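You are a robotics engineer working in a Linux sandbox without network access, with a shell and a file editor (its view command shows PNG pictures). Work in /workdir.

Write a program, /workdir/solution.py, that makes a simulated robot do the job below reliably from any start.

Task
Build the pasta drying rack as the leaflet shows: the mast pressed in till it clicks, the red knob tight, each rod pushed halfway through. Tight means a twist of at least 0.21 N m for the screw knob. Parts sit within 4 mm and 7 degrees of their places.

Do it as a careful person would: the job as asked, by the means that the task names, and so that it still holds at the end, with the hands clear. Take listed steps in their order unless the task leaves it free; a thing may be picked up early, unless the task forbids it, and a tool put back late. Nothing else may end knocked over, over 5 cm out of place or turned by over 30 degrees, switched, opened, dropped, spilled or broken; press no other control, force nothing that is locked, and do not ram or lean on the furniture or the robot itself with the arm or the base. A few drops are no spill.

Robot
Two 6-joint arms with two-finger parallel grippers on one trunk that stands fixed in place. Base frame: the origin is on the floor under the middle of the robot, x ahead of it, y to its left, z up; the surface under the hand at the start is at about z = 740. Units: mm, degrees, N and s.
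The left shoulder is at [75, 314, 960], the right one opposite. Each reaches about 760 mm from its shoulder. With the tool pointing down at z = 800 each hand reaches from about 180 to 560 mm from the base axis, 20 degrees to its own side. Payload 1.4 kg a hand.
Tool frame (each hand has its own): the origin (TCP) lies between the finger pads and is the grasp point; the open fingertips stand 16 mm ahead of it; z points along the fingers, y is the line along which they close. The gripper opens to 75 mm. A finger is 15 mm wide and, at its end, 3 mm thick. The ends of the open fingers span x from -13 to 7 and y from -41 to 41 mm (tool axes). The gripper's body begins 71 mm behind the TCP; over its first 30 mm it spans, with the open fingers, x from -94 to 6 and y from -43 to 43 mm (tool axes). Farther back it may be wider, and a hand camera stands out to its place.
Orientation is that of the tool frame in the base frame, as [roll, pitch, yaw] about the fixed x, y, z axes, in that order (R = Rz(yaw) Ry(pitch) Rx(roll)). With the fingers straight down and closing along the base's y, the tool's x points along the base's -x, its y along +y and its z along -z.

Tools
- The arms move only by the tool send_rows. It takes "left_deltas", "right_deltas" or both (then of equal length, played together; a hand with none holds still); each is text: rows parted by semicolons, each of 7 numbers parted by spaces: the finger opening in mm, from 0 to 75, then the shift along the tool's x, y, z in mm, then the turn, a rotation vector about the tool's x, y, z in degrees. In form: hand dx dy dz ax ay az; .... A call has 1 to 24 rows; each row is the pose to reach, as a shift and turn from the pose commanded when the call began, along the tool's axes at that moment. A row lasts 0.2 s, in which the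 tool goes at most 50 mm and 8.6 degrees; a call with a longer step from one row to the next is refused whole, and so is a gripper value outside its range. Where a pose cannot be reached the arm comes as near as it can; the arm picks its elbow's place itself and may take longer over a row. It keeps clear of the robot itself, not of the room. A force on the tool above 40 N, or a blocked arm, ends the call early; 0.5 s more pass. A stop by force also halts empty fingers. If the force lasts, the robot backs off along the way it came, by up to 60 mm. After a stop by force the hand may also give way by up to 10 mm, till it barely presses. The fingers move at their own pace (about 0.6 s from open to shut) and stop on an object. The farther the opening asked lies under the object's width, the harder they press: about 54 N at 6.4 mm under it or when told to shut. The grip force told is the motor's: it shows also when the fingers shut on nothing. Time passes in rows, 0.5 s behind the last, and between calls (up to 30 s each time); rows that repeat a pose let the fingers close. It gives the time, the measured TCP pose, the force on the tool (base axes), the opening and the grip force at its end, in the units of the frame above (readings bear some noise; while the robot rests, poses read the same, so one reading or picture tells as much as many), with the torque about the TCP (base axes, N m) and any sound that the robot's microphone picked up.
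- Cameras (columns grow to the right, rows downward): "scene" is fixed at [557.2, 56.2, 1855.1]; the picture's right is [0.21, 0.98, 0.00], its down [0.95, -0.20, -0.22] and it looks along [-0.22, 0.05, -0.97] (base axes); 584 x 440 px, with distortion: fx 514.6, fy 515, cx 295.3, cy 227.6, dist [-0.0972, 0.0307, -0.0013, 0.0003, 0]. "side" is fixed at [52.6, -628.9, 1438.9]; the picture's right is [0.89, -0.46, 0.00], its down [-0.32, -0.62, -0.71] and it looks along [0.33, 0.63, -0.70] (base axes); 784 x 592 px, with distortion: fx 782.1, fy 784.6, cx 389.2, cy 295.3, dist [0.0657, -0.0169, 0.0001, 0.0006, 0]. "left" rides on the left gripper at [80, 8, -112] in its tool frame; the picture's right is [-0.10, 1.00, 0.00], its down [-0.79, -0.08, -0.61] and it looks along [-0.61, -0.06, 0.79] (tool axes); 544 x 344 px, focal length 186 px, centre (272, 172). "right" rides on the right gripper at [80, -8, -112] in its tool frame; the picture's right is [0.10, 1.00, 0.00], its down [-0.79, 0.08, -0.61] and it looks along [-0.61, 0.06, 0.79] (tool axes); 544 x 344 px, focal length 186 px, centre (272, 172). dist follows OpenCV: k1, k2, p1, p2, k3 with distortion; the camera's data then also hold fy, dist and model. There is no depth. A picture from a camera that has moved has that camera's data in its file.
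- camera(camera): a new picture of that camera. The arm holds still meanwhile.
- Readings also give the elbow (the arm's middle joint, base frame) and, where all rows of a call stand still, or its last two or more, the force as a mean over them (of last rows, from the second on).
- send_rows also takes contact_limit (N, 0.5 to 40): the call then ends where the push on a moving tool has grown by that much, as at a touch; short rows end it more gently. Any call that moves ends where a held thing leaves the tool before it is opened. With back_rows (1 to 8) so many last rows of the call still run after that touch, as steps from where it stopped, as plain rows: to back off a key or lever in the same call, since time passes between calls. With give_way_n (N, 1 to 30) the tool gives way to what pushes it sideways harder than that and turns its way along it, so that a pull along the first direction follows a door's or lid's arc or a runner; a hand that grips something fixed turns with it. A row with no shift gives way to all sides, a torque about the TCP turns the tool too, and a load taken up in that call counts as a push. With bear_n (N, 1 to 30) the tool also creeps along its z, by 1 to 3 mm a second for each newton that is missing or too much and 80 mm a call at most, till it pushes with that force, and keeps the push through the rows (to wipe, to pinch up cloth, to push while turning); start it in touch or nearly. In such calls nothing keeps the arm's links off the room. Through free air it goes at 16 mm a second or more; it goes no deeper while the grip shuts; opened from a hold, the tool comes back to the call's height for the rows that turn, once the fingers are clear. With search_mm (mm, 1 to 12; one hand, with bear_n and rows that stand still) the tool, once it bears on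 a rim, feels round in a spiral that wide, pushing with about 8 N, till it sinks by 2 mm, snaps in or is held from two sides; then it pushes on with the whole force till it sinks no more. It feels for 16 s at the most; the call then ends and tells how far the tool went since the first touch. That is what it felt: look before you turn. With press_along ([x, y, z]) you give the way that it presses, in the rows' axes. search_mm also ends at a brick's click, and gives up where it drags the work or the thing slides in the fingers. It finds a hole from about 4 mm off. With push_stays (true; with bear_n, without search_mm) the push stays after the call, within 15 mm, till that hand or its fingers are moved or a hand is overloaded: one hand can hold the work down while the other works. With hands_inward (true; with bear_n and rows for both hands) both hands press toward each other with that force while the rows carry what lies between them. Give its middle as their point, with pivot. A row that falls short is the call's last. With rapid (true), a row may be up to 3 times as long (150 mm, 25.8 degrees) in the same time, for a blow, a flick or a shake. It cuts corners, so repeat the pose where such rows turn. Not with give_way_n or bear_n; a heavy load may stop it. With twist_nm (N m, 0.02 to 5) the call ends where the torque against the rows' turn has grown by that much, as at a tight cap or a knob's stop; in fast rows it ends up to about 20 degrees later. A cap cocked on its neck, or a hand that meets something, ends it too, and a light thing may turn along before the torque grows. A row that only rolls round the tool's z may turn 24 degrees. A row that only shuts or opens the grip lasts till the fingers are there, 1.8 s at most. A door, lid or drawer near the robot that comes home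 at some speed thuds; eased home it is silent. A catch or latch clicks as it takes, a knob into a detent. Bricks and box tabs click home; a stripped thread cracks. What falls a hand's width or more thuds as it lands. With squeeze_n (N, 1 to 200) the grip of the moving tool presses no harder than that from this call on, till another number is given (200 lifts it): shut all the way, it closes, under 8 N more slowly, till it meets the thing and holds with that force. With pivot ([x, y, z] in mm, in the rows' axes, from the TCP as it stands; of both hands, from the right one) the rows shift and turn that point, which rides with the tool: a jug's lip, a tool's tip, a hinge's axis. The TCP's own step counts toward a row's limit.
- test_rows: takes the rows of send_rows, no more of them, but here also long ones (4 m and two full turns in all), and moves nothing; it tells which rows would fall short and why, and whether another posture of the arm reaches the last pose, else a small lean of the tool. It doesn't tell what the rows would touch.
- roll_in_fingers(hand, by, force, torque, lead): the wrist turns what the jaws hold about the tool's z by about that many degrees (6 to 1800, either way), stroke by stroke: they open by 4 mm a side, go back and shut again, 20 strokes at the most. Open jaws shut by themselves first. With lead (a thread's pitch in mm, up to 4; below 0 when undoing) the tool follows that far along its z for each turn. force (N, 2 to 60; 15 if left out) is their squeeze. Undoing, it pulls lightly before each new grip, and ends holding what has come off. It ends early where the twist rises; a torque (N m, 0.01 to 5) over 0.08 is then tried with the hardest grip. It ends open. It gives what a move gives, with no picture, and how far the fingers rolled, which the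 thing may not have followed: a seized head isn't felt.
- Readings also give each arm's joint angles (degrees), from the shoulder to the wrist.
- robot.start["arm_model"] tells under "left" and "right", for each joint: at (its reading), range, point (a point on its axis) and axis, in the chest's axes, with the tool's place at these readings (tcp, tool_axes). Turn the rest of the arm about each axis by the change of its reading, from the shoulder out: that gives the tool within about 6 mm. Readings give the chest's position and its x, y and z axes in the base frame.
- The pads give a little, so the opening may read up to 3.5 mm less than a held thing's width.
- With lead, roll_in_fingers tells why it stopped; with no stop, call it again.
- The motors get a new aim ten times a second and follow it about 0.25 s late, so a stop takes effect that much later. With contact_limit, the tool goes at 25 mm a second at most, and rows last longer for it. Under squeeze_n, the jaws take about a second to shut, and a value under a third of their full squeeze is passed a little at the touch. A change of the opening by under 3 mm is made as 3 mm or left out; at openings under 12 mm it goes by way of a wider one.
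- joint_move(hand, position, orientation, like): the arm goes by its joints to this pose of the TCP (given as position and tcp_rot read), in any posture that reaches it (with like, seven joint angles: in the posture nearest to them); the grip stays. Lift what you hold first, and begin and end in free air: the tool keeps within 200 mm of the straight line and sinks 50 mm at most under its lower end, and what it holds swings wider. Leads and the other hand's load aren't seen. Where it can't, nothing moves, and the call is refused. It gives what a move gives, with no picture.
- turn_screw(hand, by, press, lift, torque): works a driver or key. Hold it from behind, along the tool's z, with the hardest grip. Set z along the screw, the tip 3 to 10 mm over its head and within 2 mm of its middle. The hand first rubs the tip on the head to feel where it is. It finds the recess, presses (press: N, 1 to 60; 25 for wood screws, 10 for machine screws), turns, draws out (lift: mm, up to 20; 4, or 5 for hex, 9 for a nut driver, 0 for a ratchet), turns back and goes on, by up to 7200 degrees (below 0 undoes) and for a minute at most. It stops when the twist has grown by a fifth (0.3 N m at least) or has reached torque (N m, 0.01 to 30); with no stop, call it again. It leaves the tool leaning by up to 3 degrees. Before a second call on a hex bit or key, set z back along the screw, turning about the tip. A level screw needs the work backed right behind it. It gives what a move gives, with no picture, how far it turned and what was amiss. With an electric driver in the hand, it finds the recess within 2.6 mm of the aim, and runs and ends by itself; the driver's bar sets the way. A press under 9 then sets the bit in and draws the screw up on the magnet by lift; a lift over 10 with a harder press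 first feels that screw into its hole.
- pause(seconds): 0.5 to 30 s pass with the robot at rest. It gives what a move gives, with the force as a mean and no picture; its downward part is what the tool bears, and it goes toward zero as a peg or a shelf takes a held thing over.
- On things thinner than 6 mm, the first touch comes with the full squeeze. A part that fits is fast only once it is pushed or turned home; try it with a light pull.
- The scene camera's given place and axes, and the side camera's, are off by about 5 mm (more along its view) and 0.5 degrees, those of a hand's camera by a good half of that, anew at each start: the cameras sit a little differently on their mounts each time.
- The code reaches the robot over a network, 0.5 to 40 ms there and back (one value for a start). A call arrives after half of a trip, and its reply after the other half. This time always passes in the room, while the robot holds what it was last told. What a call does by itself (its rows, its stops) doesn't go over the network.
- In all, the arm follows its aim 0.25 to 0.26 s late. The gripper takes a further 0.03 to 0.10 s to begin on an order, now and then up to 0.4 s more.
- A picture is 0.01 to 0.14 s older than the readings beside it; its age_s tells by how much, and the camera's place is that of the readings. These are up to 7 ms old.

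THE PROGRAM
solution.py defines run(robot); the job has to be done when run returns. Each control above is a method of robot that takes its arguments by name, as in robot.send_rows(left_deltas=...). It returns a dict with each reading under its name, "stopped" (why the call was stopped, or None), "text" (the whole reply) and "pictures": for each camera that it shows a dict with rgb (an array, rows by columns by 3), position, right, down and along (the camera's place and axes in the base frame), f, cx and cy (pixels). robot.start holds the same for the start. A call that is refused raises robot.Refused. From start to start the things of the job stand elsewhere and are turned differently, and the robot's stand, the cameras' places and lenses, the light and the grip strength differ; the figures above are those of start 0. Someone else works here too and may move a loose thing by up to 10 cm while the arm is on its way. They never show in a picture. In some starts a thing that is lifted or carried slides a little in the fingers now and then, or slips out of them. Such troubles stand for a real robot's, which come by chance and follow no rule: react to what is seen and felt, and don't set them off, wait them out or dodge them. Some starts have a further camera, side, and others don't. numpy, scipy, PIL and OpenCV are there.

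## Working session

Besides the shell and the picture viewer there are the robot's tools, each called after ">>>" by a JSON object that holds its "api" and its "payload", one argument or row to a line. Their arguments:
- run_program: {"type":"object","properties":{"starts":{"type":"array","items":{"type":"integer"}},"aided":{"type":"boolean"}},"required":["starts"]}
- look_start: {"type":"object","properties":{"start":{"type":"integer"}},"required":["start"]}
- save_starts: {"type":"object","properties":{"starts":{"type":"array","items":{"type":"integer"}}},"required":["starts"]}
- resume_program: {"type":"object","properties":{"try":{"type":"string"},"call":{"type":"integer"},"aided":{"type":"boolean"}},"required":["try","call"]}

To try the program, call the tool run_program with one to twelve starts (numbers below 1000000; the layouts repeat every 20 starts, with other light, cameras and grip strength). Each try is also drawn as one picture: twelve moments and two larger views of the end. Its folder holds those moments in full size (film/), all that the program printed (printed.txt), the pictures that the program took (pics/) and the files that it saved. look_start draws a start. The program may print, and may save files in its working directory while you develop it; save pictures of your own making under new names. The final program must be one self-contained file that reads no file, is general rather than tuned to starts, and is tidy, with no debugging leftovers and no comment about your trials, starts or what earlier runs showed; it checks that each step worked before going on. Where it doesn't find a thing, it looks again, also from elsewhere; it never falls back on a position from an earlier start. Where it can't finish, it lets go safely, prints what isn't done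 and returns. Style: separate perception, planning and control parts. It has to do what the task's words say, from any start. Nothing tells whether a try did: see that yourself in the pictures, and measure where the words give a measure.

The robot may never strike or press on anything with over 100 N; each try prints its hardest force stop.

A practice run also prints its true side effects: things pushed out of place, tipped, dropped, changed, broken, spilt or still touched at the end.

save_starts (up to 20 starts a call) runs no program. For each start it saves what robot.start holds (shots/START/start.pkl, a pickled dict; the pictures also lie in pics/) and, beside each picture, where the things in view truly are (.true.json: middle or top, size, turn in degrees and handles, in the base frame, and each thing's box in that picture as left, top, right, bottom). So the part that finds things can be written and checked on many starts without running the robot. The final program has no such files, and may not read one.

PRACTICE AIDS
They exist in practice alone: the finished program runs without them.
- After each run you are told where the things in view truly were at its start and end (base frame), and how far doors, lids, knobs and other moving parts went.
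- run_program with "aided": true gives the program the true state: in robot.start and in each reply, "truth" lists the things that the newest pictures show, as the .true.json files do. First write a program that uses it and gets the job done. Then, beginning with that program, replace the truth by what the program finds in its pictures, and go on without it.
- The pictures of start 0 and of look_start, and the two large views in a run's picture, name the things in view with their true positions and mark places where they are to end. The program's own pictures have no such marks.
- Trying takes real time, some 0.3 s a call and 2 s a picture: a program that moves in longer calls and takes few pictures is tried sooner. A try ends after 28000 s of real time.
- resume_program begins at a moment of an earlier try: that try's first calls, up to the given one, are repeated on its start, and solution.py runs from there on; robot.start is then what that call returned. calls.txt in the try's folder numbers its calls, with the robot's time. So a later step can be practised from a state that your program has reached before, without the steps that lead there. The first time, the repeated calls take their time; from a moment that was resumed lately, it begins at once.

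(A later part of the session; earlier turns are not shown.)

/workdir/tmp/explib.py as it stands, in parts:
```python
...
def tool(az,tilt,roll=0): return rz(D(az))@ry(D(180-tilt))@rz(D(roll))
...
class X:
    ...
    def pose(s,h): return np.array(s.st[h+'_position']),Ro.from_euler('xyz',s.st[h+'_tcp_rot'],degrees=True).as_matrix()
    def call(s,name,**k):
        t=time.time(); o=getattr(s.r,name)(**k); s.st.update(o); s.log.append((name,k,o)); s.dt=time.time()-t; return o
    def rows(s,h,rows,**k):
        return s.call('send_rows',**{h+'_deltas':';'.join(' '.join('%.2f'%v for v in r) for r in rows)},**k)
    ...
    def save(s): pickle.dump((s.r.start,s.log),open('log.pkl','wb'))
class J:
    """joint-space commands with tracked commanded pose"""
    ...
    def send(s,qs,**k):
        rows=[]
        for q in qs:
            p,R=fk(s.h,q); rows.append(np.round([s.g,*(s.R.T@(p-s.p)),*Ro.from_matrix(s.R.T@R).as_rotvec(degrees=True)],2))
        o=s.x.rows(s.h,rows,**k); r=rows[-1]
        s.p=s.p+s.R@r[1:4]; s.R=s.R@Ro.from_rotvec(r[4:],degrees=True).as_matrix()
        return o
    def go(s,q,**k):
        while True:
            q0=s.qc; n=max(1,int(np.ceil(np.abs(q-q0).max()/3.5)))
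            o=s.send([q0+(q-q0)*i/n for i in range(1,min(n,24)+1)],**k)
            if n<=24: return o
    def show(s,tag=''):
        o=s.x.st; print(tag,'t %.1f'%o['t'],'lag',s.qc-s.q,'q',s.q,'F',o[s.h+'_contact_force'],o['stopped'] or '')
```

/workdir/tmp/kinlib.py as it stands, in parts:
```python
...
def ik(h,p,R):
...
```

>>> {"api": "run_program", "payload": {
  "starts": [0,17]
}}

```text
start 0: the program crashed; ended at 32 s after 31 calls; force stops 0; side effects: none; picture: runs/004_start0/film.png
truly, at the start (base frame, mm): marble foot middle [339.0, 57.0, 755.0], turned -92.0 degrees; short cross block middle [257.0, 535.0, 752.0], turned -126.0 degrees; drying rod middle [365.0, -129.0, 757.0], turned -85.0 degrees; drying rod middle [368.0, -164.0, 757.0], turned -85.0 degrees; square spacer middle [593.0, 291.0, 753.0], turned -112.0 degrees; medium cross block middle [478.0, 370.0, 752.0], turned -177.0 degrees; drying rod middle [372.0, -200.0, 757.0], turned -85.0 degrees; drying rod middle [375.0, -236.0, 757.0], turned -85.0 degrees; square spacer middle [336.0, 441.0, 753.0], turned 122.0 degrees; long cross block middle [297.0, 297.0, 752.0], turned -51.0 degrees; drying rod middle [378.0, -272.0, 757.0], turned -85.0 degrees; drying rod middle [382.0, -308.0, 757.0], turned -85.0 degrees; round collar middle [601.0, 411.0, 744.0], turned 123.0 degrees; rack mast middle [364.0, 180.0, 754.0], turned -83.0 degrees; screw knob middle [505.0, -12.0, 753.0], turned 36.0 degrees; rod rest middle [373.0, -218.0, 749.0], turned -85.0 degrees
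truly, at the end (base frame, mm): marble foot middle [339.0, 57.0, 755.0], turned -92.0 degrees; short cross block middle [257.0, 535.0, 752.0], turned -126.0 degrees; drying rod middle [365.0, -129.0, 757.0], turned -85.0 degrees; drying rod middle [368.0, -164.0, 757.0], turned -85.0 degrees; square spacer middle [593.0, 291.0, 753.0], turned -112.0 degrees; medium cross block middle [478.0, 370.0, 752.0], turned -177.0 degrees; drying rod middle [372.0, -200.0, 757.0], turned -85.0 degrees; drying rod middle [375.0, -236.0, 757.0], turned -85.0 degrees; square spacer middle [336.0, 441.0, 753.0], turned 122.0 degrees; long cross block middle [297.0, 297.0, 752.0], turned -51.0 degrees; drying rod middle [378.0, -272.0, 757.0], turned -85.0 degrees; drying rod middle [382.0, -308.0, 757.0], turned -85.0 degrees; round collar middle [601.0, 411.0, 744.0], turned 123.0 degrees; rack mast middle [364.0, 180.0, 754.0], turned -83.0 degrees; screw knob middle [505.0, -12.0, 753.0], turned 36.0 degrees; rod rest middle [373.0, -218.0, 749.0], turned -85.0 degrees
  -0.55  -0.67  -0.69] q [-30.21   7.62  82.02  57.86   0.35   0.24] F [1.4, -0.3, 0.2] 
step -0.4 t 25.1 lag [ -0.51  -1.24  -1.16  -0.80  -0.75  -0.74] q [-30.44   7.43  81.87  57.71   0.03  -0.11] F [0.1, 0.7, -0.8] 
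step -0.8 t 25.9 lag [ -0.40  -1.29  -0.98  -0.85  -0.44  -0.71] q [-30.95   7.07  81.28  57.35  -0.67  -0.54] F [1.4, 0.6, -2.3] 
step -1.2 t 26.6 lag [ -0.34  -1.13  -0.98  -0.80  -0.56  -0.59] q [-31.41   6.52  80.89  56.91  -0.96  -1.06] F [-0.2, 0.9, -1.9] 
step -1.6 t 27.3 lag [ -0.37  -1.07  -1.17  -0.68  -0.50  -0.71] q [-31.77   6.06  80.68  56.39  -1.40  -1.34] F [0.9, 0.5, -1.5] 
step -2.0 t 28.1 lag [ -0.52  -1.29  -0.63  -1.10  -0.68  -0.61] q [-32.03   5.89  79.73  56.42  -1.64  -1.84] F [2.0, 1.2, -0.2] 
step -2.4 t 28.8 lag [ -0.50  -1.29  -0.95  -0.90  -0.56  -0.56] q [-32.45   5.48  79.65  55.82  -2.16  -2.29] F [0.8, -0.9, -1.2] 
step -2.8 t 29.6 lag [ -0.41  -0.63  -1.31  -0.63  -0.63  -0.49] q [-32.94   4.42  79.61  55.14  -2.48  -2.75] F [1.8, -0.3, -0.9] 
step -3.2 t 30.3 lag [  0.03  -1.06  -0.86  -1.09  -0.20  -0.38] q [-33.78   4.45  78.76  55.20  -3.31  -3.27] F [0.5, 0.4, -0.7] 
pause t 31.8 lag [  0.09  -1.12  -0.67  -1.13   0.00  -0.27] q [-33.83   4.50  78.58  55.24  -3.52  -3.38] F [0.0, 0.8, -1.8] 
Traceback (most recent call last):
  File "solution.py", line 102, in run
    a.send([q0+dl*v*(-1)**tr for v in (2,-2,1.6,-1.6,1.3,-1.3,1,-1,0)]); a.show('dither')
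    ~~~~~~^^^^^^^^^^^^^^^^^^^^^^^^^^^^^^^^^^^^^^^^^^^^^^^^^^^^^^^^^^^^^
  File "solution.py", line 81, in send
    o=s.x.rows(s.h,rows,**k); r=rows[-1]
  File "solution.py", line 55, in rows
    return s.call('send_rows',**{h+'_deltas':';'.join(' '.join('%.2f'%v for v in r) for r in rows)},**k)
           ~~~~~~^^^^^^^^^^^^^^^^^^^^^^^^^^^^^^^^^^^^^^^^^^^^^^^^^^^^^^^^^^^^^^^^^^^^^^^^^^^^^^^^^^^^^^^
  File "solution.py", line 53, in call
    t=time.time(); o=getattr(s.r,name)(**k); s.st.update(o); s.log.append((name,k,o)); s.dt=time.time()-t; return o
                     ~~~~~~~~~~~~~~~~~^^^^^
Refused: row 1 steps farther than a row can; nothing moved

start 17: the program crashed; ended at 30 s after 31 calls; force stops 0; side effects: none; picture: runs/004_start17/film.png
truly, at the start (base frame, mm): marble foot middle [356.0, 77.0, 755.0], turned -119.0 degrees; short cross block middle [492.0, 337.0, 752.0], turned -89.0 degrees; drying rod middle [366.0, -86.0, 757.0], turned -105.0 degrees; drying rod middle [356.0, -121.0, 757.0], turned -105.0 degrees; square spacer middle [463.0, 458.0, 753.0], turned -11.0 degrees; medium cross block middle [601.0, 388.0, 752.0], turned -157.0 degrees; drying rod middle [347.0, -155.0, 757.0], turned -105.0 degrees; drying rod middle [337.0, -190.0, 757.0], turned -105.0 degrees; square spacer middle [401.0, 263.0, 753.0], turned 142.0 degrees; long cross block middle [309.0, 426.0, 752.0], turned -41.0 degrees; drying rod middle [328.0, -225.0, 757.0], turned -105.0 degrees; drying rod middle [318.0, -260.0, 757.0], turned -105.0 degrees; round collar middle [420.0, 552.0, 744.0], turned 7.0 degrees; rack mast middle [377.0, 207.0, 754.0], turned -90.0 degrees; screw knob middle [496.0, 125.0, 753.0], turned -120.0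 degrees; rod rest middle [342.0, -173.0, 749.0], turned -105.0 degrees
truly, at the end (base frame, mm): marble foot middle [356.0, 77.0, 755.0], turned -119.0 degrees; short cross block middle [492.0, 337.0, 752.0], turned -89.0 degrees; drying rod middle [366.0, -86.0, 757.0], turned -105.0 degrees; drying rod middle [356.0, -121.0, 757.0], turned -105.0 degrees; square spacer middle [463.0, 458.0, 753.0], turned -11.0 degrees; medium cross block middle [601.0, 388.0, 752.0], turned -157.0 degrees; drying rod middle [347.0, -155.0, 757.0], turned -105.0 degrees; drying rod middle [337.0, -190.0, 757.0], turned -105.0 degrees; square spacer middle [401.0, 263.0, 753.0], turned 142.0 degrees; long cross block middle [309.0, 426.0, 752.0], turned -41.0 degrees; drying rod middle [328.0, -225.0, 757.0], turned -105.0 degrees; drying rod middle [318.0, -260.0, 757.0], turned -105.0 degrees; round collar middle [420.0, 552.0, 744.0], turned 7.0 degrees; rack mast middle [377.0, 207.0, 754.0], turned -90.0 degrees; screw knob middle [496.0, 125.0, 753.0], turned -120.0 degrees; rod rest middle [342.0, -173.0, 749.0], turned -105.0 degrees
8  -0.90  -0.56  -0.68] q [-30.33   7.91  81.98  58.21   0.25   0.23] F [0.1, 0.4, -1.2] 
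step -0.4 t 22.8 lag [ -0.29  -1.40  -0.72  -1.08  -0.72  -0.71] q [-30.66   7.59  81.42  57.99   0.01  -0.13] F [1.1, 0.7, -1.5] 
step -0.8 t 23.7 lag [ -0.36  -1.31  -0.62  -0.87  -0.72  -0.68] q [-30.99   7.09  80.93  57.38  -0.39  -0.57] F [1.0, 1.3, -1.2] 
step -1.2 t 24.4 lag [ -0.33  -1.02  -1.01  -0.88  -0.65  -0.58] q [-31.42   6.41  80.92  56.99  -0.87  -1.07] F [-0.3, 0.7, -1.6] 
step -1.6 t 25.2 lag [ -0.35  -1.24  -0.89  -1.08  -0.66  -0.77] q [-31.79   6.23  80.40  56.79  -1.25  -1.28] F [0.1, 1.0, -1.3] 
step -2.0 t 25.9 lag [ -0.40  -1.14  -1.07  -1.01  -0.90  -0.75] q [-32.15   5.73  80.16  56.33  -1.42  -1.70] F [0.5, 1.6, -2.1] 
step -2.4 t 26.8 lag [ -0.23  -1.37  -0.65  -1.03  -0.55  -0.43] q [-32.72   5.56  79.35  55.94  -2.17  -2.42] F [0.9, -0.1, -0.8] 
step -2.8 t 27.6 lag [ -0.56  -1.47  -0.56  -1.22  -0.93  -0.66] q [-32.79   5.25  78.86  55.73  -2.19  -2.59] F [0.5, 0.5, -1.0] 
step -3.2 t 28.4 lag [ -0.34  -1.36  -0.47  -1.24  -0.72  -0.72] q [-33.41   4.75  78.38  55.35  -2.79  -2.93] F [0.2, 1.5, -0.8] 
pause t 29.9 lag [ -0.26  -0.95  -0.60  -0.74  -0.39  -0.33] q [-33.49   4.34  78.50  54.85  -3.12  -3.32] F [0.9, -0.1, 0.1] 
Traceback (most recent call last):
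  File "solution.py", line 102, in run
    a.send([q0+dl*v*(-1)**tr for v in (2,-2,1.6,-1.6,1.3,-1.3,1,-1,0)]); a.show('dither')
    ~~~~~~^^^^^^^^^^^^^^^^^^^^^^^^^^^^^^^^^^^^^^^^^^^^^^^^^^^^^^^^^^^^^
  File "solution.py", line 81, in send
    o=s.x.rows(s.h,rows,**k); r=rows[-1]
  File "solution.py", line 55, in rows
    return s.call('send_rows',**{h+'_deltas':';'.join(' '.join('%.2f'%v for v in r) for r in rows)},**k)
           ~~~~~~^^^^^^^^^^^^^^^^^^^^^^^^^^^^^^^^^^^^^^^^^^^^^^^^^^^^^^^^^^^^^^^^^^^^^^^^^^^^^^^^^^^^^^^
  File "solution.py", line 53, in call
    t=time.time(); o=getattr(s.r,name)(**k); s.st.update(o); s.log.append((name,k,o)); s.dt=time.time()-t; return o
                     ~~~~~~~~~~~~~~~~~^^^^^
Refused: row 1 steps farther than a row can; nothing moved
```

```bash
cd /workdir; ls -la --time-style=full-iso runs/00[45]*/{solution.py,log.pkl}; cat runs/004*/printed.txt | grep -v '^right\|^chest\|elbow\|grip'
```

```text
-rw-r--r-- 1 agent agent 6342 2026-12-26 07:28:30.029540131 +0000 runs/004_start0/solution.py
-rw-r--r-- 1 agent agent 6342 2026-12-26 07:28:30.971358122 +0000 runs/004_start17/solution.py
arrive t 9.7 lag [ -0.24   0.62  -0.74  -0.97  -0.34  -0.94] q [-30.31   5.97  81.84  58.29   0.03   0.49] F [-2.8, 1.7, -1.9] 
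pause t 10.7 lag [ -0.21   0.67  -0.68  -0.88  -0.35  -0.50] q [-30.34   5.93  81.78  58.19   0.04   0.05] F [-1.9, 1.2, -3.1] 
pause t 11.7 lag [ -0.20   0.63  -0.62  -0.91  -0.34  -0.49] q [-30.34   5.97  81.71  58.22   0.03   0.05] F [-2.5, 1.6, -2.9] 
pause t 12.7 lag [ -0.20   0.62  -0.59  -0.93  -0.34  -0.49] q [-30.34   5.97  81.68  58.25   0.03   0.05] F [-2.3, 1.4, -2.3] 
step 0.4 t 13.4 lag [  0.14   0.99  -0.17  -0.51   0.03  -0.14] q [-30.29   6.00  81.67  58.23   0.06   0.09] F [-0.9, 0.2, -0.3] 
step 0.8 t 14.2 lag [  0.32   0.97   0.24  -0.11   0.25   0.16] q [-30.07   6.43  81.65  58.22   0.23   0.19] F [-0.7, 0.6, -0.5] 
step 1.2 t 14.9 lag [  0.64   1.31   0.14   0.25   0.67   0.58] q [-29.99   6.48  82.16  58.27   0.21   0.17] F [-0.1, 0.4, 1.3] 
step 1.6 t 15.6 lag [  0.40   0.80   0.27   0.43   0.60   0.51] q [-29.35   7.39  82.43  58.49   0.69   0.64] F [-2.3, 0.8, -0.1] 
step 2.0 t 16.3 lag [  0.43   0.76   0.61   0.62   0.61   0.42] q [-28.98   7.83  82.50  58.69   1.08   1.13] F [-0.2, 0.5, 0.8] 
step 2.4 t 17.0 lag [  0.38   1.00   0.89   0.59   0.69   0.42] q [-28.53   7.99  82.60  59.13   1.40   1.53] F [-0.5, -0.5, 0.9] 
step 2.8 t 17.8 lag [  0.49   0.96   0.95   0.45   0.63   0.46] q [-28.24   8.43  82.96  59.66   1.85   1.89] F [-0.4, -1.3, 0.7] 
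step 3.2 t 18.5 lag [  0.46   1.05   0.58   0.50   0.53   0.54] q [-27.81   8.74  83.72  60.01   2.35   2.21] F [-0.7, -0.4, 0.9] 
step 2.8 t 19.2 lag [  0.07   0.46   0.34  -0.07   0.09   0.06] q [-27.82   8.93  83.56  60.18   2.39   2.29] F [-1.6, 0.5, -0.4] 
step 2.4 t 19.9 lag [ -0.06   0.15  -0.13  -0.38  -0.17  -0.28] q [-28.09   8.84  83.62  60.10   2.26   2.23] F [0.1, 1.0, 0.2] 
step 2.0 t 20.6 lag [ -0.37  -0.33  -0.43  -0.69  -0.49  -0.34] q [-28.17   8.92  83.54  60.00   2.18   1.89] F [-0.3, 0.5, -0.9] 
step 1.6 t 21.4 lag [ -0.48  -0.68  -0.80  -0.86  -0.66  -0.65] q [-28.46   8.87  83.50  59.78   1.95   1.80] F [0.2, 1.1, -1.2] 
step 1.2 t 22.1 lag [ -0.36  -1.02  -0.88  -0.81  -0.29  -0.49] q [-28.99   8.81  83.19  59.32   1.18   1.24] F [0.8, 0.0, -0.6] 
step 0.8 t 22.9 lag [ -0.59  -1.10  -0.80  -0.90  -0.53  -0.73] q [-29.16   8.50  82.69  59.02   1.02   1.08] F [2.2, 0.4, -0.3] 
step 0.4 t 23.6 lag [ -0.55  -1.06  -0.93  -0.81  -0.67  -0.48] q [-29.59   8.05  82.43  58.52   0.76   0.43] F [1.3, -0.1, -1.5] 
step 0.0 t 24.4 lag [ -0.33  -1.03  -0.92  -0.55  -0.67  -0.69] q [-30.21   7.62  82.02  57.86   0.35   0.24] F [1.4, -0.3, 0.2] 
step -0.4 t 25.1 lag [ -0.51  -1.24  -1.16  -0.80  -0.75  -0.74] q [-30.44   7.43  81.87  57.71   0.03  -0.11] F [0.1, 0.7, -0.8] 
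step -0.8 t 25.9 lag [ -0.40  -1.29  -0.98  -0.85  -0.44  -0.71] q [-30.95   7.07  81.28  57.35  -0.67  -0.54] F [1.4, 0.6, -2.3] 
step -1.2 t 26.6 lag [ -0.34  -1.13  -0.98  -0.80  -0.56  -0.59] q [-31.41   6.52  80.89  56.91  -0.96  -1.06] F [-0.2, 0.9, -1.9] 
step -1.6 t 27.3 lag [ -0.37  -1.07  -1.17  -0.68  -0.50  -0.71] q [-31.77   6.06  80.68  56.39  -1.40  -1.34] F [0.9, 0.5, -1.5] 
step -2.0 t 28.1 lag [ -0.52  -1.29  -0.63  -1.10  -0.68  -0.61] q [-32.03   5.89  79.73  56.42  -1.64  -1.84] F [2.0, 1.2, -0.2] 
step -2.4 t 28.8 lag [ -0.50  -1.29  -0.95  -0.90  -0.56  -0.56] q [-32.45   5.48  79.65  55.82  -2.16  -2.29] F [0.8, -0.9, -1.2] 
step -2.8 t 29.6 lag [ -0.41  -0.63  -1.31  -0.63  -0.63  -0.49] q [-32.94   4.42  79.61  55.14  -2.48  -2.75] F [1.8, -0.3, -0.9] 
step -3.2 t 30.3 lag [  0.03  -1.06  -0.86  -1.09  -0.20  -0.38] q [-33.78   4.45  78.76  55.20  -3.31  -3.27] F [0.5, 0.4, -0.7] 
pause t 31.8 lag [  0.09  -1.12  -0.67  -1.13   0.00  -0.27] q [-33.83   4.50  78.58  55.24  -3.52  -3.38] F [0.0, 0.8, -1.8] 
Traceback (most recent call last):
  File "solution.py", line 102, in run
    a.send([q0+dl*v*(-1)**tr for v in (2,-2,1.6,-1.6,1.3,-1.3,1,-1,0)]); a.show('dither')
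    ~~~~~~^^^^^^^^^^^^^^^^^^^^^^^^^^^^^^^^^^^^^^^^^^^^^^^^^^^^^^^^^^^^^
  File "solution.py", line 81, in send
    o=s.x.rows(s.h,rows,**k); r=rows[-1]
  File "solution.py", line 55, in rows
    return s.call('send_rows',**{h+'_deltas':';'.join(' '.join('%.2f'%v for v in r) for r in rows)},**k)
           ~~~~~~^^^^^^^^^^^^^^^^^^^^^^^^^^^^^^^^^^^^^^^^^^^^^^^^^^^^^^^^^^^^^^^^^^^^^^^^^^^^^^^^^^^^^^^
  File "solution.py", line 53, in call
    t=time.time(); o=getattr(s.r,name)(**k); s.st.update(o); s.log.append((name,k,o)); s.dt=time.time()-t; return o
                     ~~~~~~~~~~~~~~~~~^^^^^
Refused: row 1 steps farther than a row can; nothing moved
arrive t 7.3 lag [ -0.08  -0.47  -0.92  -0.79  -0.57   0.69] q [-30.46   7.07  82.02  58.10   0.26  -1.15] F [0.0, 1.1, -1.4] 
pause t 8.3 lag [ -0.08  -0.53  -0.80  -0.75  -0.57   0.70] q [-30.47   7.12  81.90  58.06   0.26  -1.15] F [-0.5, 0.7, -1.4] 
pause t 9.3 lag [ -0.09  -0.46  -0.90  -0.63  -0.57   0.69] q [-30.46   7.05  82.00  57.94   0.26  -1.14] F [0.1, 1.8, -1.9] 
pause t 10.3 lag [ -0.09  -0.46  -0.87  -0.65  -0.57   0.69] q [-30.46   7.06  81.97  57.96   0.26  -1.14] F [-0.2, 1.6, -2.5] 
step 0.4 t 11.0 lag [  0.09  -0.20  -0.35  -0.35  -0.26   0.65] q [-30.23   7.19  81.85  58.06   0.35  -0.70] F [-0.4, 1.2, -1.7] 
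step 0.8 t 11.8 lag [  0.41   0.22   0.06   0.03   0.13   0.73] q [-30.15   7.18  81.83  58.09   0.35  -0.38] F [-0.8, -0.1, -1.6] 
step 1.2 t 12.5 lag [  0.47   0.63   0.38   0.49   0.54   0.68] q [-29.82   7.16  81.93  58.02   0.34   0.07] F [-1.0, 0.1, 1.3] 
step 1.6 t 13.2 lag [  0.63   0.96   0.56   0.78   0.86   0.79] q [-29.58   7.23  82.14  58.14   0.43   0.36] F [-0.7, -0.1, 1.6] 
step 2.0 t 13.9 lag [  0.67   0.91   0.63   0.96   1.03   0.80] q [-29.22   7.69  82.47  58.35   0.66   0.75] F [0.2, 0.0, 1.4] 
step 2.4 t 14.6 lag [  0.45   0.79   0.73   0.76   0.68   0.73] q [-28.60   8.20  82.76  58.96   1.40   1.22] F [-0.6, -1.1, 0.1] 
step 2.8 t 15.3 lag [  0.49   1.03   0.54   0.79   0.73   0.80] q [-28.24   8.35  83.37  59.31   1.75   1.54] F [-0.9, -0.9, 0.7] 
step 3.2 t 16.2 lag [  0.61   1.02   0.46   0.86   0.74   0.77] q [-27.96   8.77  83.85  59.64   2.14   1.98] F [-1.0, -1.2, 0.5] 
step 2.8 t 16.9 lag [  0.13   0.50   0.05   0.28   0.26   0.38] q [-27.88   8.88  83.85  59.82   2.22   1.97] F [-1.5, 0.9, -0.7] 
step 2.4 t 17.6 lag [  0.00   0.14  -0.33  -0.06  -0.01   0.04] q [-28.15   8.85  83.83  59.78   2.09   1.90] F [-1.3, 1.0, -1.6] 
step 2.0 t 18.5 lag [ -0.25  -0.21  -0.24  -0.39  -0.40  -0.30] q [-28.30   8.81  83.34  59.71   2.09   1.86] F [-0.7, 1.0, -1.9] 
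step 1.6 t 19.2 lag [ -0.45  -0.60  -0.59  -0.85  -0.71  -0.53] q [-28.50   8.79  83.29  59.77   2.00   1.68] F [-0.7, 1.5, -1.1] 
step 1.2 t 19.9 lag [ -0.39  -1.00  -0.52  -1.10  -0.61  -0.51] q [-28.96   8.79  82.82  59.61   1.49   1.26] F [-1.0, 1.4, -3.5] 
step 0.8 t 20.7 lag [ -0.33  -1.22  -0.95  -0.84  -0.65  -0.60] q [-29.41   8.62  82.84  58.96   1.14   0.94] F [1.4, -0.1, -2.2] 
step 0.4 t 21.4 lag [ -0.41  -1.35  -0.90  -0.95  -0.80  -0.71] q [-29.74   8.35  82.39  58.67   0.89   0.66] F [1.3, 0.8, -1.6] 
step 0.0 t 22.1 lag [ -0.22  -1.32  -0.88  -0.90  -0.56  -0.68] q [-30.33   7.91  81.98  58.21   0.25   0.23] F [0.1, 0.4, -1.2] 
step -0.4 t 22.8 lag [ -0.29  -1.40  -0.72  -1.08  -0.72  -0.71] q [-30.66   7.59  81.42  57.99   0.01  -0.13] F [1.1, 0.7, -1.5] 
step -0.8 t 23.7 lag [ -0.36  -1.31  -0.62  -0.87  -0.72  -0.68] q [-30.99   7.09  80.93  57.38  -0.39  -0.57] F [1.0, 1.3, -1.2] 
step -1.2 t 24.4 lag [ -0.33  -1.02  -1.01  -0.88  -0.65  -0.58] q [-31.42   6.41  80.92  56.99  -0.87  -1.07] F [-0.3, 0.7, -1.6] 
step -1.6 t 25.2 lag [ -0.35  -1.24  -0.89  -1.08  -0.66  -0.77] q [-31.79   6.23  80.40  56.79  -1.25  -1.28] F [0.1, 1.0, -1.3] 
step -2.0 t 25.9 lag [ -0.40  -1.14  -1.07  -1.01  -0.90  -0.75] q [-32.15   5.73  80.16  56.33  -1.42  -1.70] F [0.5, 1.6, -2.1] 
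step -2.4 t 26.8 lag [ -0.23  -1.37  -0.65  -1.03  -0.55  -0.43] q [-32.72   5.56  79.35  55.94  -2.17  -2.42] F [0.9, -0.1, -0.8] 
step -2.8 t 27.6 lag [ -0.56  -1.47  -0.56  -1.22  -0.93  -0.66] q [-32.79   5.25  78.86  55.73  -2.19  -2.59] F [0.5, 0.5, -1.0] 
step -3.2 t 28.4 lag [ -0.34  -1.36  -0.47  -1.24  -0.72  -0.72] q [-33.41   4.75  78.38  55.35  -2.79  -2.93] F [0.2, 1.5, -0.8] 
pause t 29.9 lag [ -0.26  -0.95  -0.60  -0.74  -0.39  -0.33] q [-33.49   4.34  78.50  54.85  -3.12  -3.32] F [0.9, -0.1, 0.1] 
Traceback (most recent call last):
  File "solution.py", line 102, in run
    a.send([q0+dl*v*(-1)**tr for v in (2,-2,1.6,-1.6,1.3,-1.3,1,-1,0)]); a.show('dither')
    ~~~~~~^^^^^^^^^^^^^^^^^^^^^^^^^^^^^^^^^^^^^^^^^^^^^^^^^^^^^^^^^^^^^
  File "solution.py", line 81, in send
    o=s.x.rows(s.h,rows,**k); r=rows[-1]
  File "solution.py", line 55, in rows
    return s.call('send_rows',**{h+'_deltas':';'.join(' '.join('%.2f'%v for v in r) for r in rows)},**k)
           ~~~~~~^^^^^^^^^^^^^^^^^^^^^^^^^^^^^^^^^^^^^^^^^^^^^^^^^^^^^^^^^^^^^^^^^^^^^^^^^^^^^^^^^^^^^^^
  File "solution.py", line 53, in call
    t=time.time(); o=getattr(s.r,name)(**k); s.st.update(o); s.log.append((name,k,o)); s.dt=time.time()-t; return o
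                     ~~~~~~~~~~~~~~~~~^^^^^
Refused: row 1 steps farther than a row can; nothing movedls: cannot access 'runs/00[45]*/log.pkl': No such file or directory
```

```bash
cd /workdir; cat >> tmp/explib.py <<'E'
import builtins,traceback
_LOG=open('log.txt','w')
def print(*a,**k): builtins.print(*a,**k,file=_LOG,flush=True)
def run(robot):
    np.set_printoptions(formatter={'float':lambda v:'%6.2f'%v})
    x=X(robot)
    try: main(x)
    except Exception: print(traceback.format_exc())
    x.save()
def brief(o): return ' | '.join(l for l in o['text'].split('\n') if not any(w in l for w in ('right','chest','elbow','joint')))
E
cat > tmp/e2.py <<'E'
def main(x):
    r=J(x,'right'); r.go(ik('right',np.array([250,-400,1000.]),tool(-20,0)))
    a=J(x,'left'); q0=ik('left',np.array([400,100,1070.]),tool(-30,35))
    a.go(q0); a.show('arrive')
    dl=np.array([.45,1.1,.8,.8,.65,.6])*[1,1,-1,1,1,1]
    for tr in range(3):
        a.send([q0+dl*v*(-1)**tr for v in (1,2,-1.8,1.6,-1.5,1.3,-1.2,1,-1,0)]); a.show('dither')
    for tr in range(2):
        a.send([q0+dl*v*(-1)**tr for v in (1,2,2,-1.7,-1.7,1.4,1.4,-1.2,-1.2,1,1,0)]); a.show('slow dither')
    o=x.call('joint_move',hand='left',position=[400,100,1050],orientation=list(Ro.from_matrix(tool(-30,35)).as_euler('xyz',degrees=True))); a.p=np.array([400,100,1050.]);a.R=tool(-30,35); a.show('joint_move'); print(brief(o))
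    a.g=0
    a.go(ik('left',np.array([420,280,830.]),tool(0,20))); a.show('above')
    a.go(ik('left',np.array([420,280,790.]),tool(0,20))); a.show('above')
    for z in (770,760,755,750,745,740,730,720,710,700):
        o=a.send([ik('left',np.array([420,280,z]),tool(0,20))]*2); a.show('z %d'%z); print('   ',x.pose('left')[0],o['left_torque'])
        if o['stopped']: print(brief(o)); break
    a.go(ik('left',np.array([420,280,800.]),tool(0,20))); a.show('above')
    o=x.rows('left',[[0,0,0,30,0,0,0],[0,0,0,60,0,0,0]],contact_limit=5); print(brief(o))
    o=x.rows('left',[[0,0,0,0,0,0,0]]*8,bear_n=15); print(brief(o))
    o=x.rows('left',[[0,0,0,0,0,0,0]]*2); print(brief(o))
    o=x.rows('left',[[0,0,0,-30,0,0,0]]*2); print(brief(o))
    o=x.rows('left',[[0,0,0,0,0,0,0]]*8,bear_n=25,press_along=list(x.pose('left')[1].T@[0,0,-1])); print(brief(o))
    o=x.rows('left',[[0,0,0,0,0,0,0]]*2); print(brief(o))
    o=x.rows('left',[[0,0,0,-30,0,0,0]]*2); print(brief(o))
E
cat tmp/kinlib.py tmp/explib.py tmp/e2.py > solution.py
```

```text
(no output)
```

>>> {"api": "run_program", "payload": {
  "starts": [0]
}}

```text
start 0: the program ran to its end; ended at 49 s after 28 calls; force stops 1, the hardest at 43 N; side effects: none; picture: runs/005_start0/film.png
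truly, at the start (base frame, mm): marble foot middle [339.0, 57.0, 755.0], turned -92.0 degrees; short cross block middle [257.0, 535.0, 752.0], turned -126.0 degrees; drying rod middle [365.0, -129.0, 757.0], turned -85.0 degrees; drying rod middle [368.0, -164.0, 757.0], turned -85.0 degrees; square spacer middle [593.0, 291.0, 753.0], turned -112.0 degrees; medium cross block middle [478.0, 370.0, 752.0], turned -177.0 degrees; drying rod middle [372.0, -200.0, 757.0], turned -85.0 degrees; drying rod middle [375.0, -236.0, 757.0], turned -85.0 degrees; square spacer middle [336.0, 441.0, 753.0], turned 122.0 degrees; long cross block middle [297.0, 297.0, 752.0], turned -51.0 degrees; drying rod middle [378.0, -272.0, 757.0], turned -85.0 degrees; drying rod middle [382.0, -308.0, 757.0], turned -85.0 degrees; round collar middle [601.0, 411.0, 744.0], turned 123.0 degrees; rack mast middle [364.0, 180.0, 754.0], turned -83.0 degrees; screw knob middle [505.0, -12.0, 753.0], turned 36.0 degrees; rod rest middle [373.0, -218.0, 749.0], turned -85.0 degrees
truly, at the end (base frame, mm): marble foot middle [339.0, 57.0, 755.0], turned -92.0 degrees; short cross block middle [257.0, 535.0, 752.0], turned -126.0 degrees; drying rod middle [365.0, -129.0, 757.0], turned -85.0 degrees; drying rod middle [368.0, -164.0, 757.0], turned -85.0 degrees; square spacer middle [593.0, 291.0, 753.0], turned -112.0 degrees; medium cross block middle [478.0, 370.0, 752.0], turned -177.0 degrees; drying rod middle [372.0, -200.0, 757.0], turned -85.0 degrees; drying rod middle [375.0, -236.0, 757.0], turned -85.0 degrees; square spacer middle [336.0, 441.0, 753.0], turned 122.0 degrees; long cross block middle [297.0, 297.0, 752.0], turned -51.0 degrees; drying rod middle [378.0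, -272.0, 757.0], turned -85.0 degrees; drying rod middle [382.0, -308.0, 757.0], turned -85.0 degrees; round collar middle [601.0, 411.0, 744.0], turned 123.0 degrees; rack mast middle [364.0, 180.0, 754.0], turned -83.0 degrees; screw knob middle [505.0, -12.0, 753.0], turned 36.0 degrees; rod rest middle [373.0, -218.0, 749.0], turned -85.0 degrees
```

```bash
cd /workdir; cat runs/005*/log.txt
```

```text
arrive t 9.7 lag [ -0.37   0.66  -0.75  -0.90  -0.41  -0.89] q [-30.17   5.94  81.85  58.22   0.10   0.44] F [-2.3, 1.3, -1.6] 
dither t 12.2 lag [ -0.06  -0.21  -0.71   0.12  -0.20  -0.13] q [-30.48   6.81  81.80  57.19  -0.11  -0.32] F [0.4, 0.0, -0.7] 
dither t 14.8 lag [  0.16   0.34  -0.43   0.09   0.14   0.05] q [-30.70   6.25  81.52  57.22  -0.45  -0.50] F [0.3, -0.1, 0.9] 
dither t 17.3 lag [  0.03  -0.24  -0.38   0.02  -0.10  -0.14] q [-30.58   6.84  81.47  57.29  -0.21  -0.31] F [0.6, -0.1, 0.3] 
slow dither t 20.2 lag [ -0.09  -0.20  -0.06  -0.14  -0.01  -0.16] q [-30.45   6.79  81.16  57.45  -0.30  -0.29] F [-0.1, -0.7, 0.5] 
slow dither t 23.1 lag [ -0.18  -0.14  -0.26   0.20  -0.20  -0.15] q [-30.36   6.73  81.35  57.11  -0.11  -0.30] F [-0.1, 0.6, 0.2] 
joint_move t 23.9 lag [ -0.11  -1.22   1.03  -1.91  -0.23  -0.16] q [-30.44   6.72  85.96  54.42  -0.09  -0.29] F [2.8, -1.3, 2.1] 
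t: 23.9 | left_position: [398.0, 101.4, 1045.0] | left_tcp_rot: [-179.9, 32.9, 149.9] | left_contact_force: [2.8, -1.3, 2.1] | left_torque: [0.01, 0.03, -0.01] | left_grip_width: 75.0 | left_grip_force: 0.1
above t 26.2 lag [  0.29   0.89  -0.10  -1.27  -0.33  -0.57] q [ -3.61  18.70 117.40  24.41  -0.81  -2.56] F [-1.0, -0.3, 0.4] 
above t 27.3 lag [  0.28   0.97   0.70  -1.47  -0.30  -0.30] q [ -3.60  24.09 119.83  15.89  -0.84  -2.82] F [0.1, -0.6, 0.9] 
z 770 t 28.2 lag [  0.26   0.67   0.63  -0.99  -0.30  -0.32] q [ -3.58  27.55 121.01  11.16  -0.83  -2.79] F [0.0, 0.1, 1.6] 
    [422.50 277.60 775.70] [-0.01, 0.02, -0.02]
z 760 t 29.2 lag [  0.19   1.08   0.58  -0.94  -0.40  -0.39] q [ -3.51  28.82 121.47   9.02  -0.73  -2.72] F [0.0, -0.7, 1.1] 
    [423.90 277.70 767.90] [0.02, 0.04, -0.06]
z 755 t 30.1 lag [  0.27   0.96   0.61  -0.75  -0.37  -0.32] q [ -3.59  29.80 121.62   7.80  -0.76  -2.79] F [-0.7, -0.2, 1.7] 
    [424.60 277.20 762.40] [0.01, 0.07, -0.03]
z 750 t 31.0 lag [  0.25   1.37   0.68  -1.13  -0.37  -0.34] q [ -3.57  30.26 121.70   7.15  -0.76  -2.77] F [-0.6, -0.3, 4.7] 
    [425.10 277.30 759.80] [-0.01, 0.08, -0.04]
z 745 t 31.9 lag [  0.21   2.19   0.79  -2.06  -0.39  -0.37] q [ -3.54  30.33 121.71   7.07  -0.75  -2.74] F [-1.7, -0.7, 7.7] 
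    [425.10 277.50 759.40] [0.04, 0.07, -0.01]
z 740 t 32.9 lag [  0.20   2.92   0.89  -2.89  -0.39  -0.39] q [ -3.52  30.50 121.72   6.89  -0.74  -2.73] F [-3.9, -0.5, 12.1] 
    [425.20 277.60 758.50] [0.0, 0.14, -0.02]
z 730 t 33.8 lag [  0.11   4.57   1.05  -4.80  -0.56  -0.28] q [ -3.43  30.68 121.70   6.82  -0.58  -2.84] F [-5.0, -0.8, 20.2] 
    [425.00 277.60 757.50] [-0.01, 0.25, -0.01]
z 720 t 34.7 lag [  0.03   6.34   1.07  -6.58  -0.68  -0.36] q [ -3.35  30.80 121.74   6.66  -0.45  -2.76] F [-9.9, 0.5, 29.8] 
    [425.00 277.80 756.80] [-0.03, 0.24, -0.03]
z 710 t 35.6 lag [  0.10   7.48   1.11  -8.37  -0.59  -0.28] q [ -3.42  31.59 121.66   6.55  -0.54  -2.83] F [-11.9, 1.1, 35.9] 
    [423.20 277.70 752.40] [-0.06, 0.27, -0.06]
z 700 t 36.5 lag [  0.08  10.47   1.52 -11.43  -1.15  -0.21] q [ -3.40  30.57 121.12   7.78   0.01  -2.90] F [-1.3, -0.8, 2.4] stopped in row 2 (left hand): the force on the tool passed its limit at 43 N (the readings are from after the stop); the commanded pose is now the measured one
    [425.60 276.00 759.60] [0.03, 0.07, 0.02]
t: 36.5 | left_position: [425.6, 276.0, 759.6] | left_tcp_rot: [-178.9, 20.5, 179.7] | left_contact_force: [-1.3, -0.8, 2.4] | left_torque: [0.03, 0.07, 0.02] | left_grip_width: 0.0 | left_grip_force: 0.1 | stops so far: 1, the hardest at 43 N | stopped in row 2 (left hand): the force on the tool passed its limit at 43 N (the readings are from after the stop); the commanded pose is now the measured one
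above t 38.2 lag [  0.16   4.42   4.81  -9.78  -1.11  -0.21] q [ -3.49  19.17 115.04  26.37  -0.03  -2.91] F [-0.5, -0.1, -0.9] 
t: 41.1 | left_position: [435.5, 275.0, 797.0] | left_tcp_rot: [-179.0, 19.2, 179.6] | left_contact_force: [-3.1, 0.7, 0.7] | left_torque: [0.01, 0.03, -0.02] | left_grip_width: 0.0 | left_grip_force: 0.1 | stops so far: 1, the hardest at 43 N
t: 43.2 | left_position: [450.8, 274.3, 758.9] | left_tcp_rot: [-179.0, 19.0, 179.6] | left_contact_force: [-5.5, 0.2, 6.7] | left_mean force: [-3.89, 0.33, 1.85] | left_torque: [-0.01, 0.04, 0.06] | left_grip_width: 0.0 | left_grip_force: 0.1 | stops so far: 1, the hardest at 43 N
t: 44.2 | left_position: [450.8, 274.3, 758.9] | left_tcp_rot: [-179.0, 19.0, 179.6] | left_contact_force: [-5.3, 0.3, 5.2] | left_mean force: [-5.65, 0.61, 6.01] | left_torque: [-0.05, 0.01, -0.01] | left_grip_width: 0.0 | left_grip_force: 0.0 | stops so far: 1, the hardest at 43 N
t: 45.1 | left_position: [452.2, 273.8, 774.6] | left_tcp_rot: [-179.0, 20.2, 179.6] | left_contact_force: [2.9, -0.2, -1.0] | left_torque: [0.0, -0.06, -0.06] | left_grip_width: 0.0 | left_grip_force: 0.1 | stops so far: 1, the hardest at 43 N
t: 47.2 | left_position: [452.1, 274.2, 757.6] | left_tcp_rot: [-178.9, 20.6, 179.7] | left_contact_force: [-5.6, 1.2, 17.4] | left_mean force: [-0.74, 0.15, 5.54] | left_torque: [-0.02, 0.19, -0.01] | left_grip_width: 0.0 | left_grip_force: 0.2 | stops so far: 1, the hardest at 43 N
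t: 48.1 | left_position: [452.1, 274.2, 757.5] | left_tcp_rot: [-179.0, 20.6, 179.7] | left_contact_force: [-5.9, -0.5, 17.0] | left_mean force: [-6.13, 0.8, 17.44] | left_torque: [-0.03, 0.17, 0.0] | left_grip_width: 0.0 | left_grip_force: 0.1 | stops so far: 1, the hardest at 43 N
t: 49.0 | left_position: [449.7, 273.4, 760.9] | left_tcp_rot: [-178.8, 22.6, 179.6] | left_contact_force: [4.5, -0.5, 0.2] | left_torque: [-0.02, 0.04, 0.0] | left_grip_width: 0.0 | left_grip_force: 0.0 | stops so far: 1, the hardest at 43 N
```

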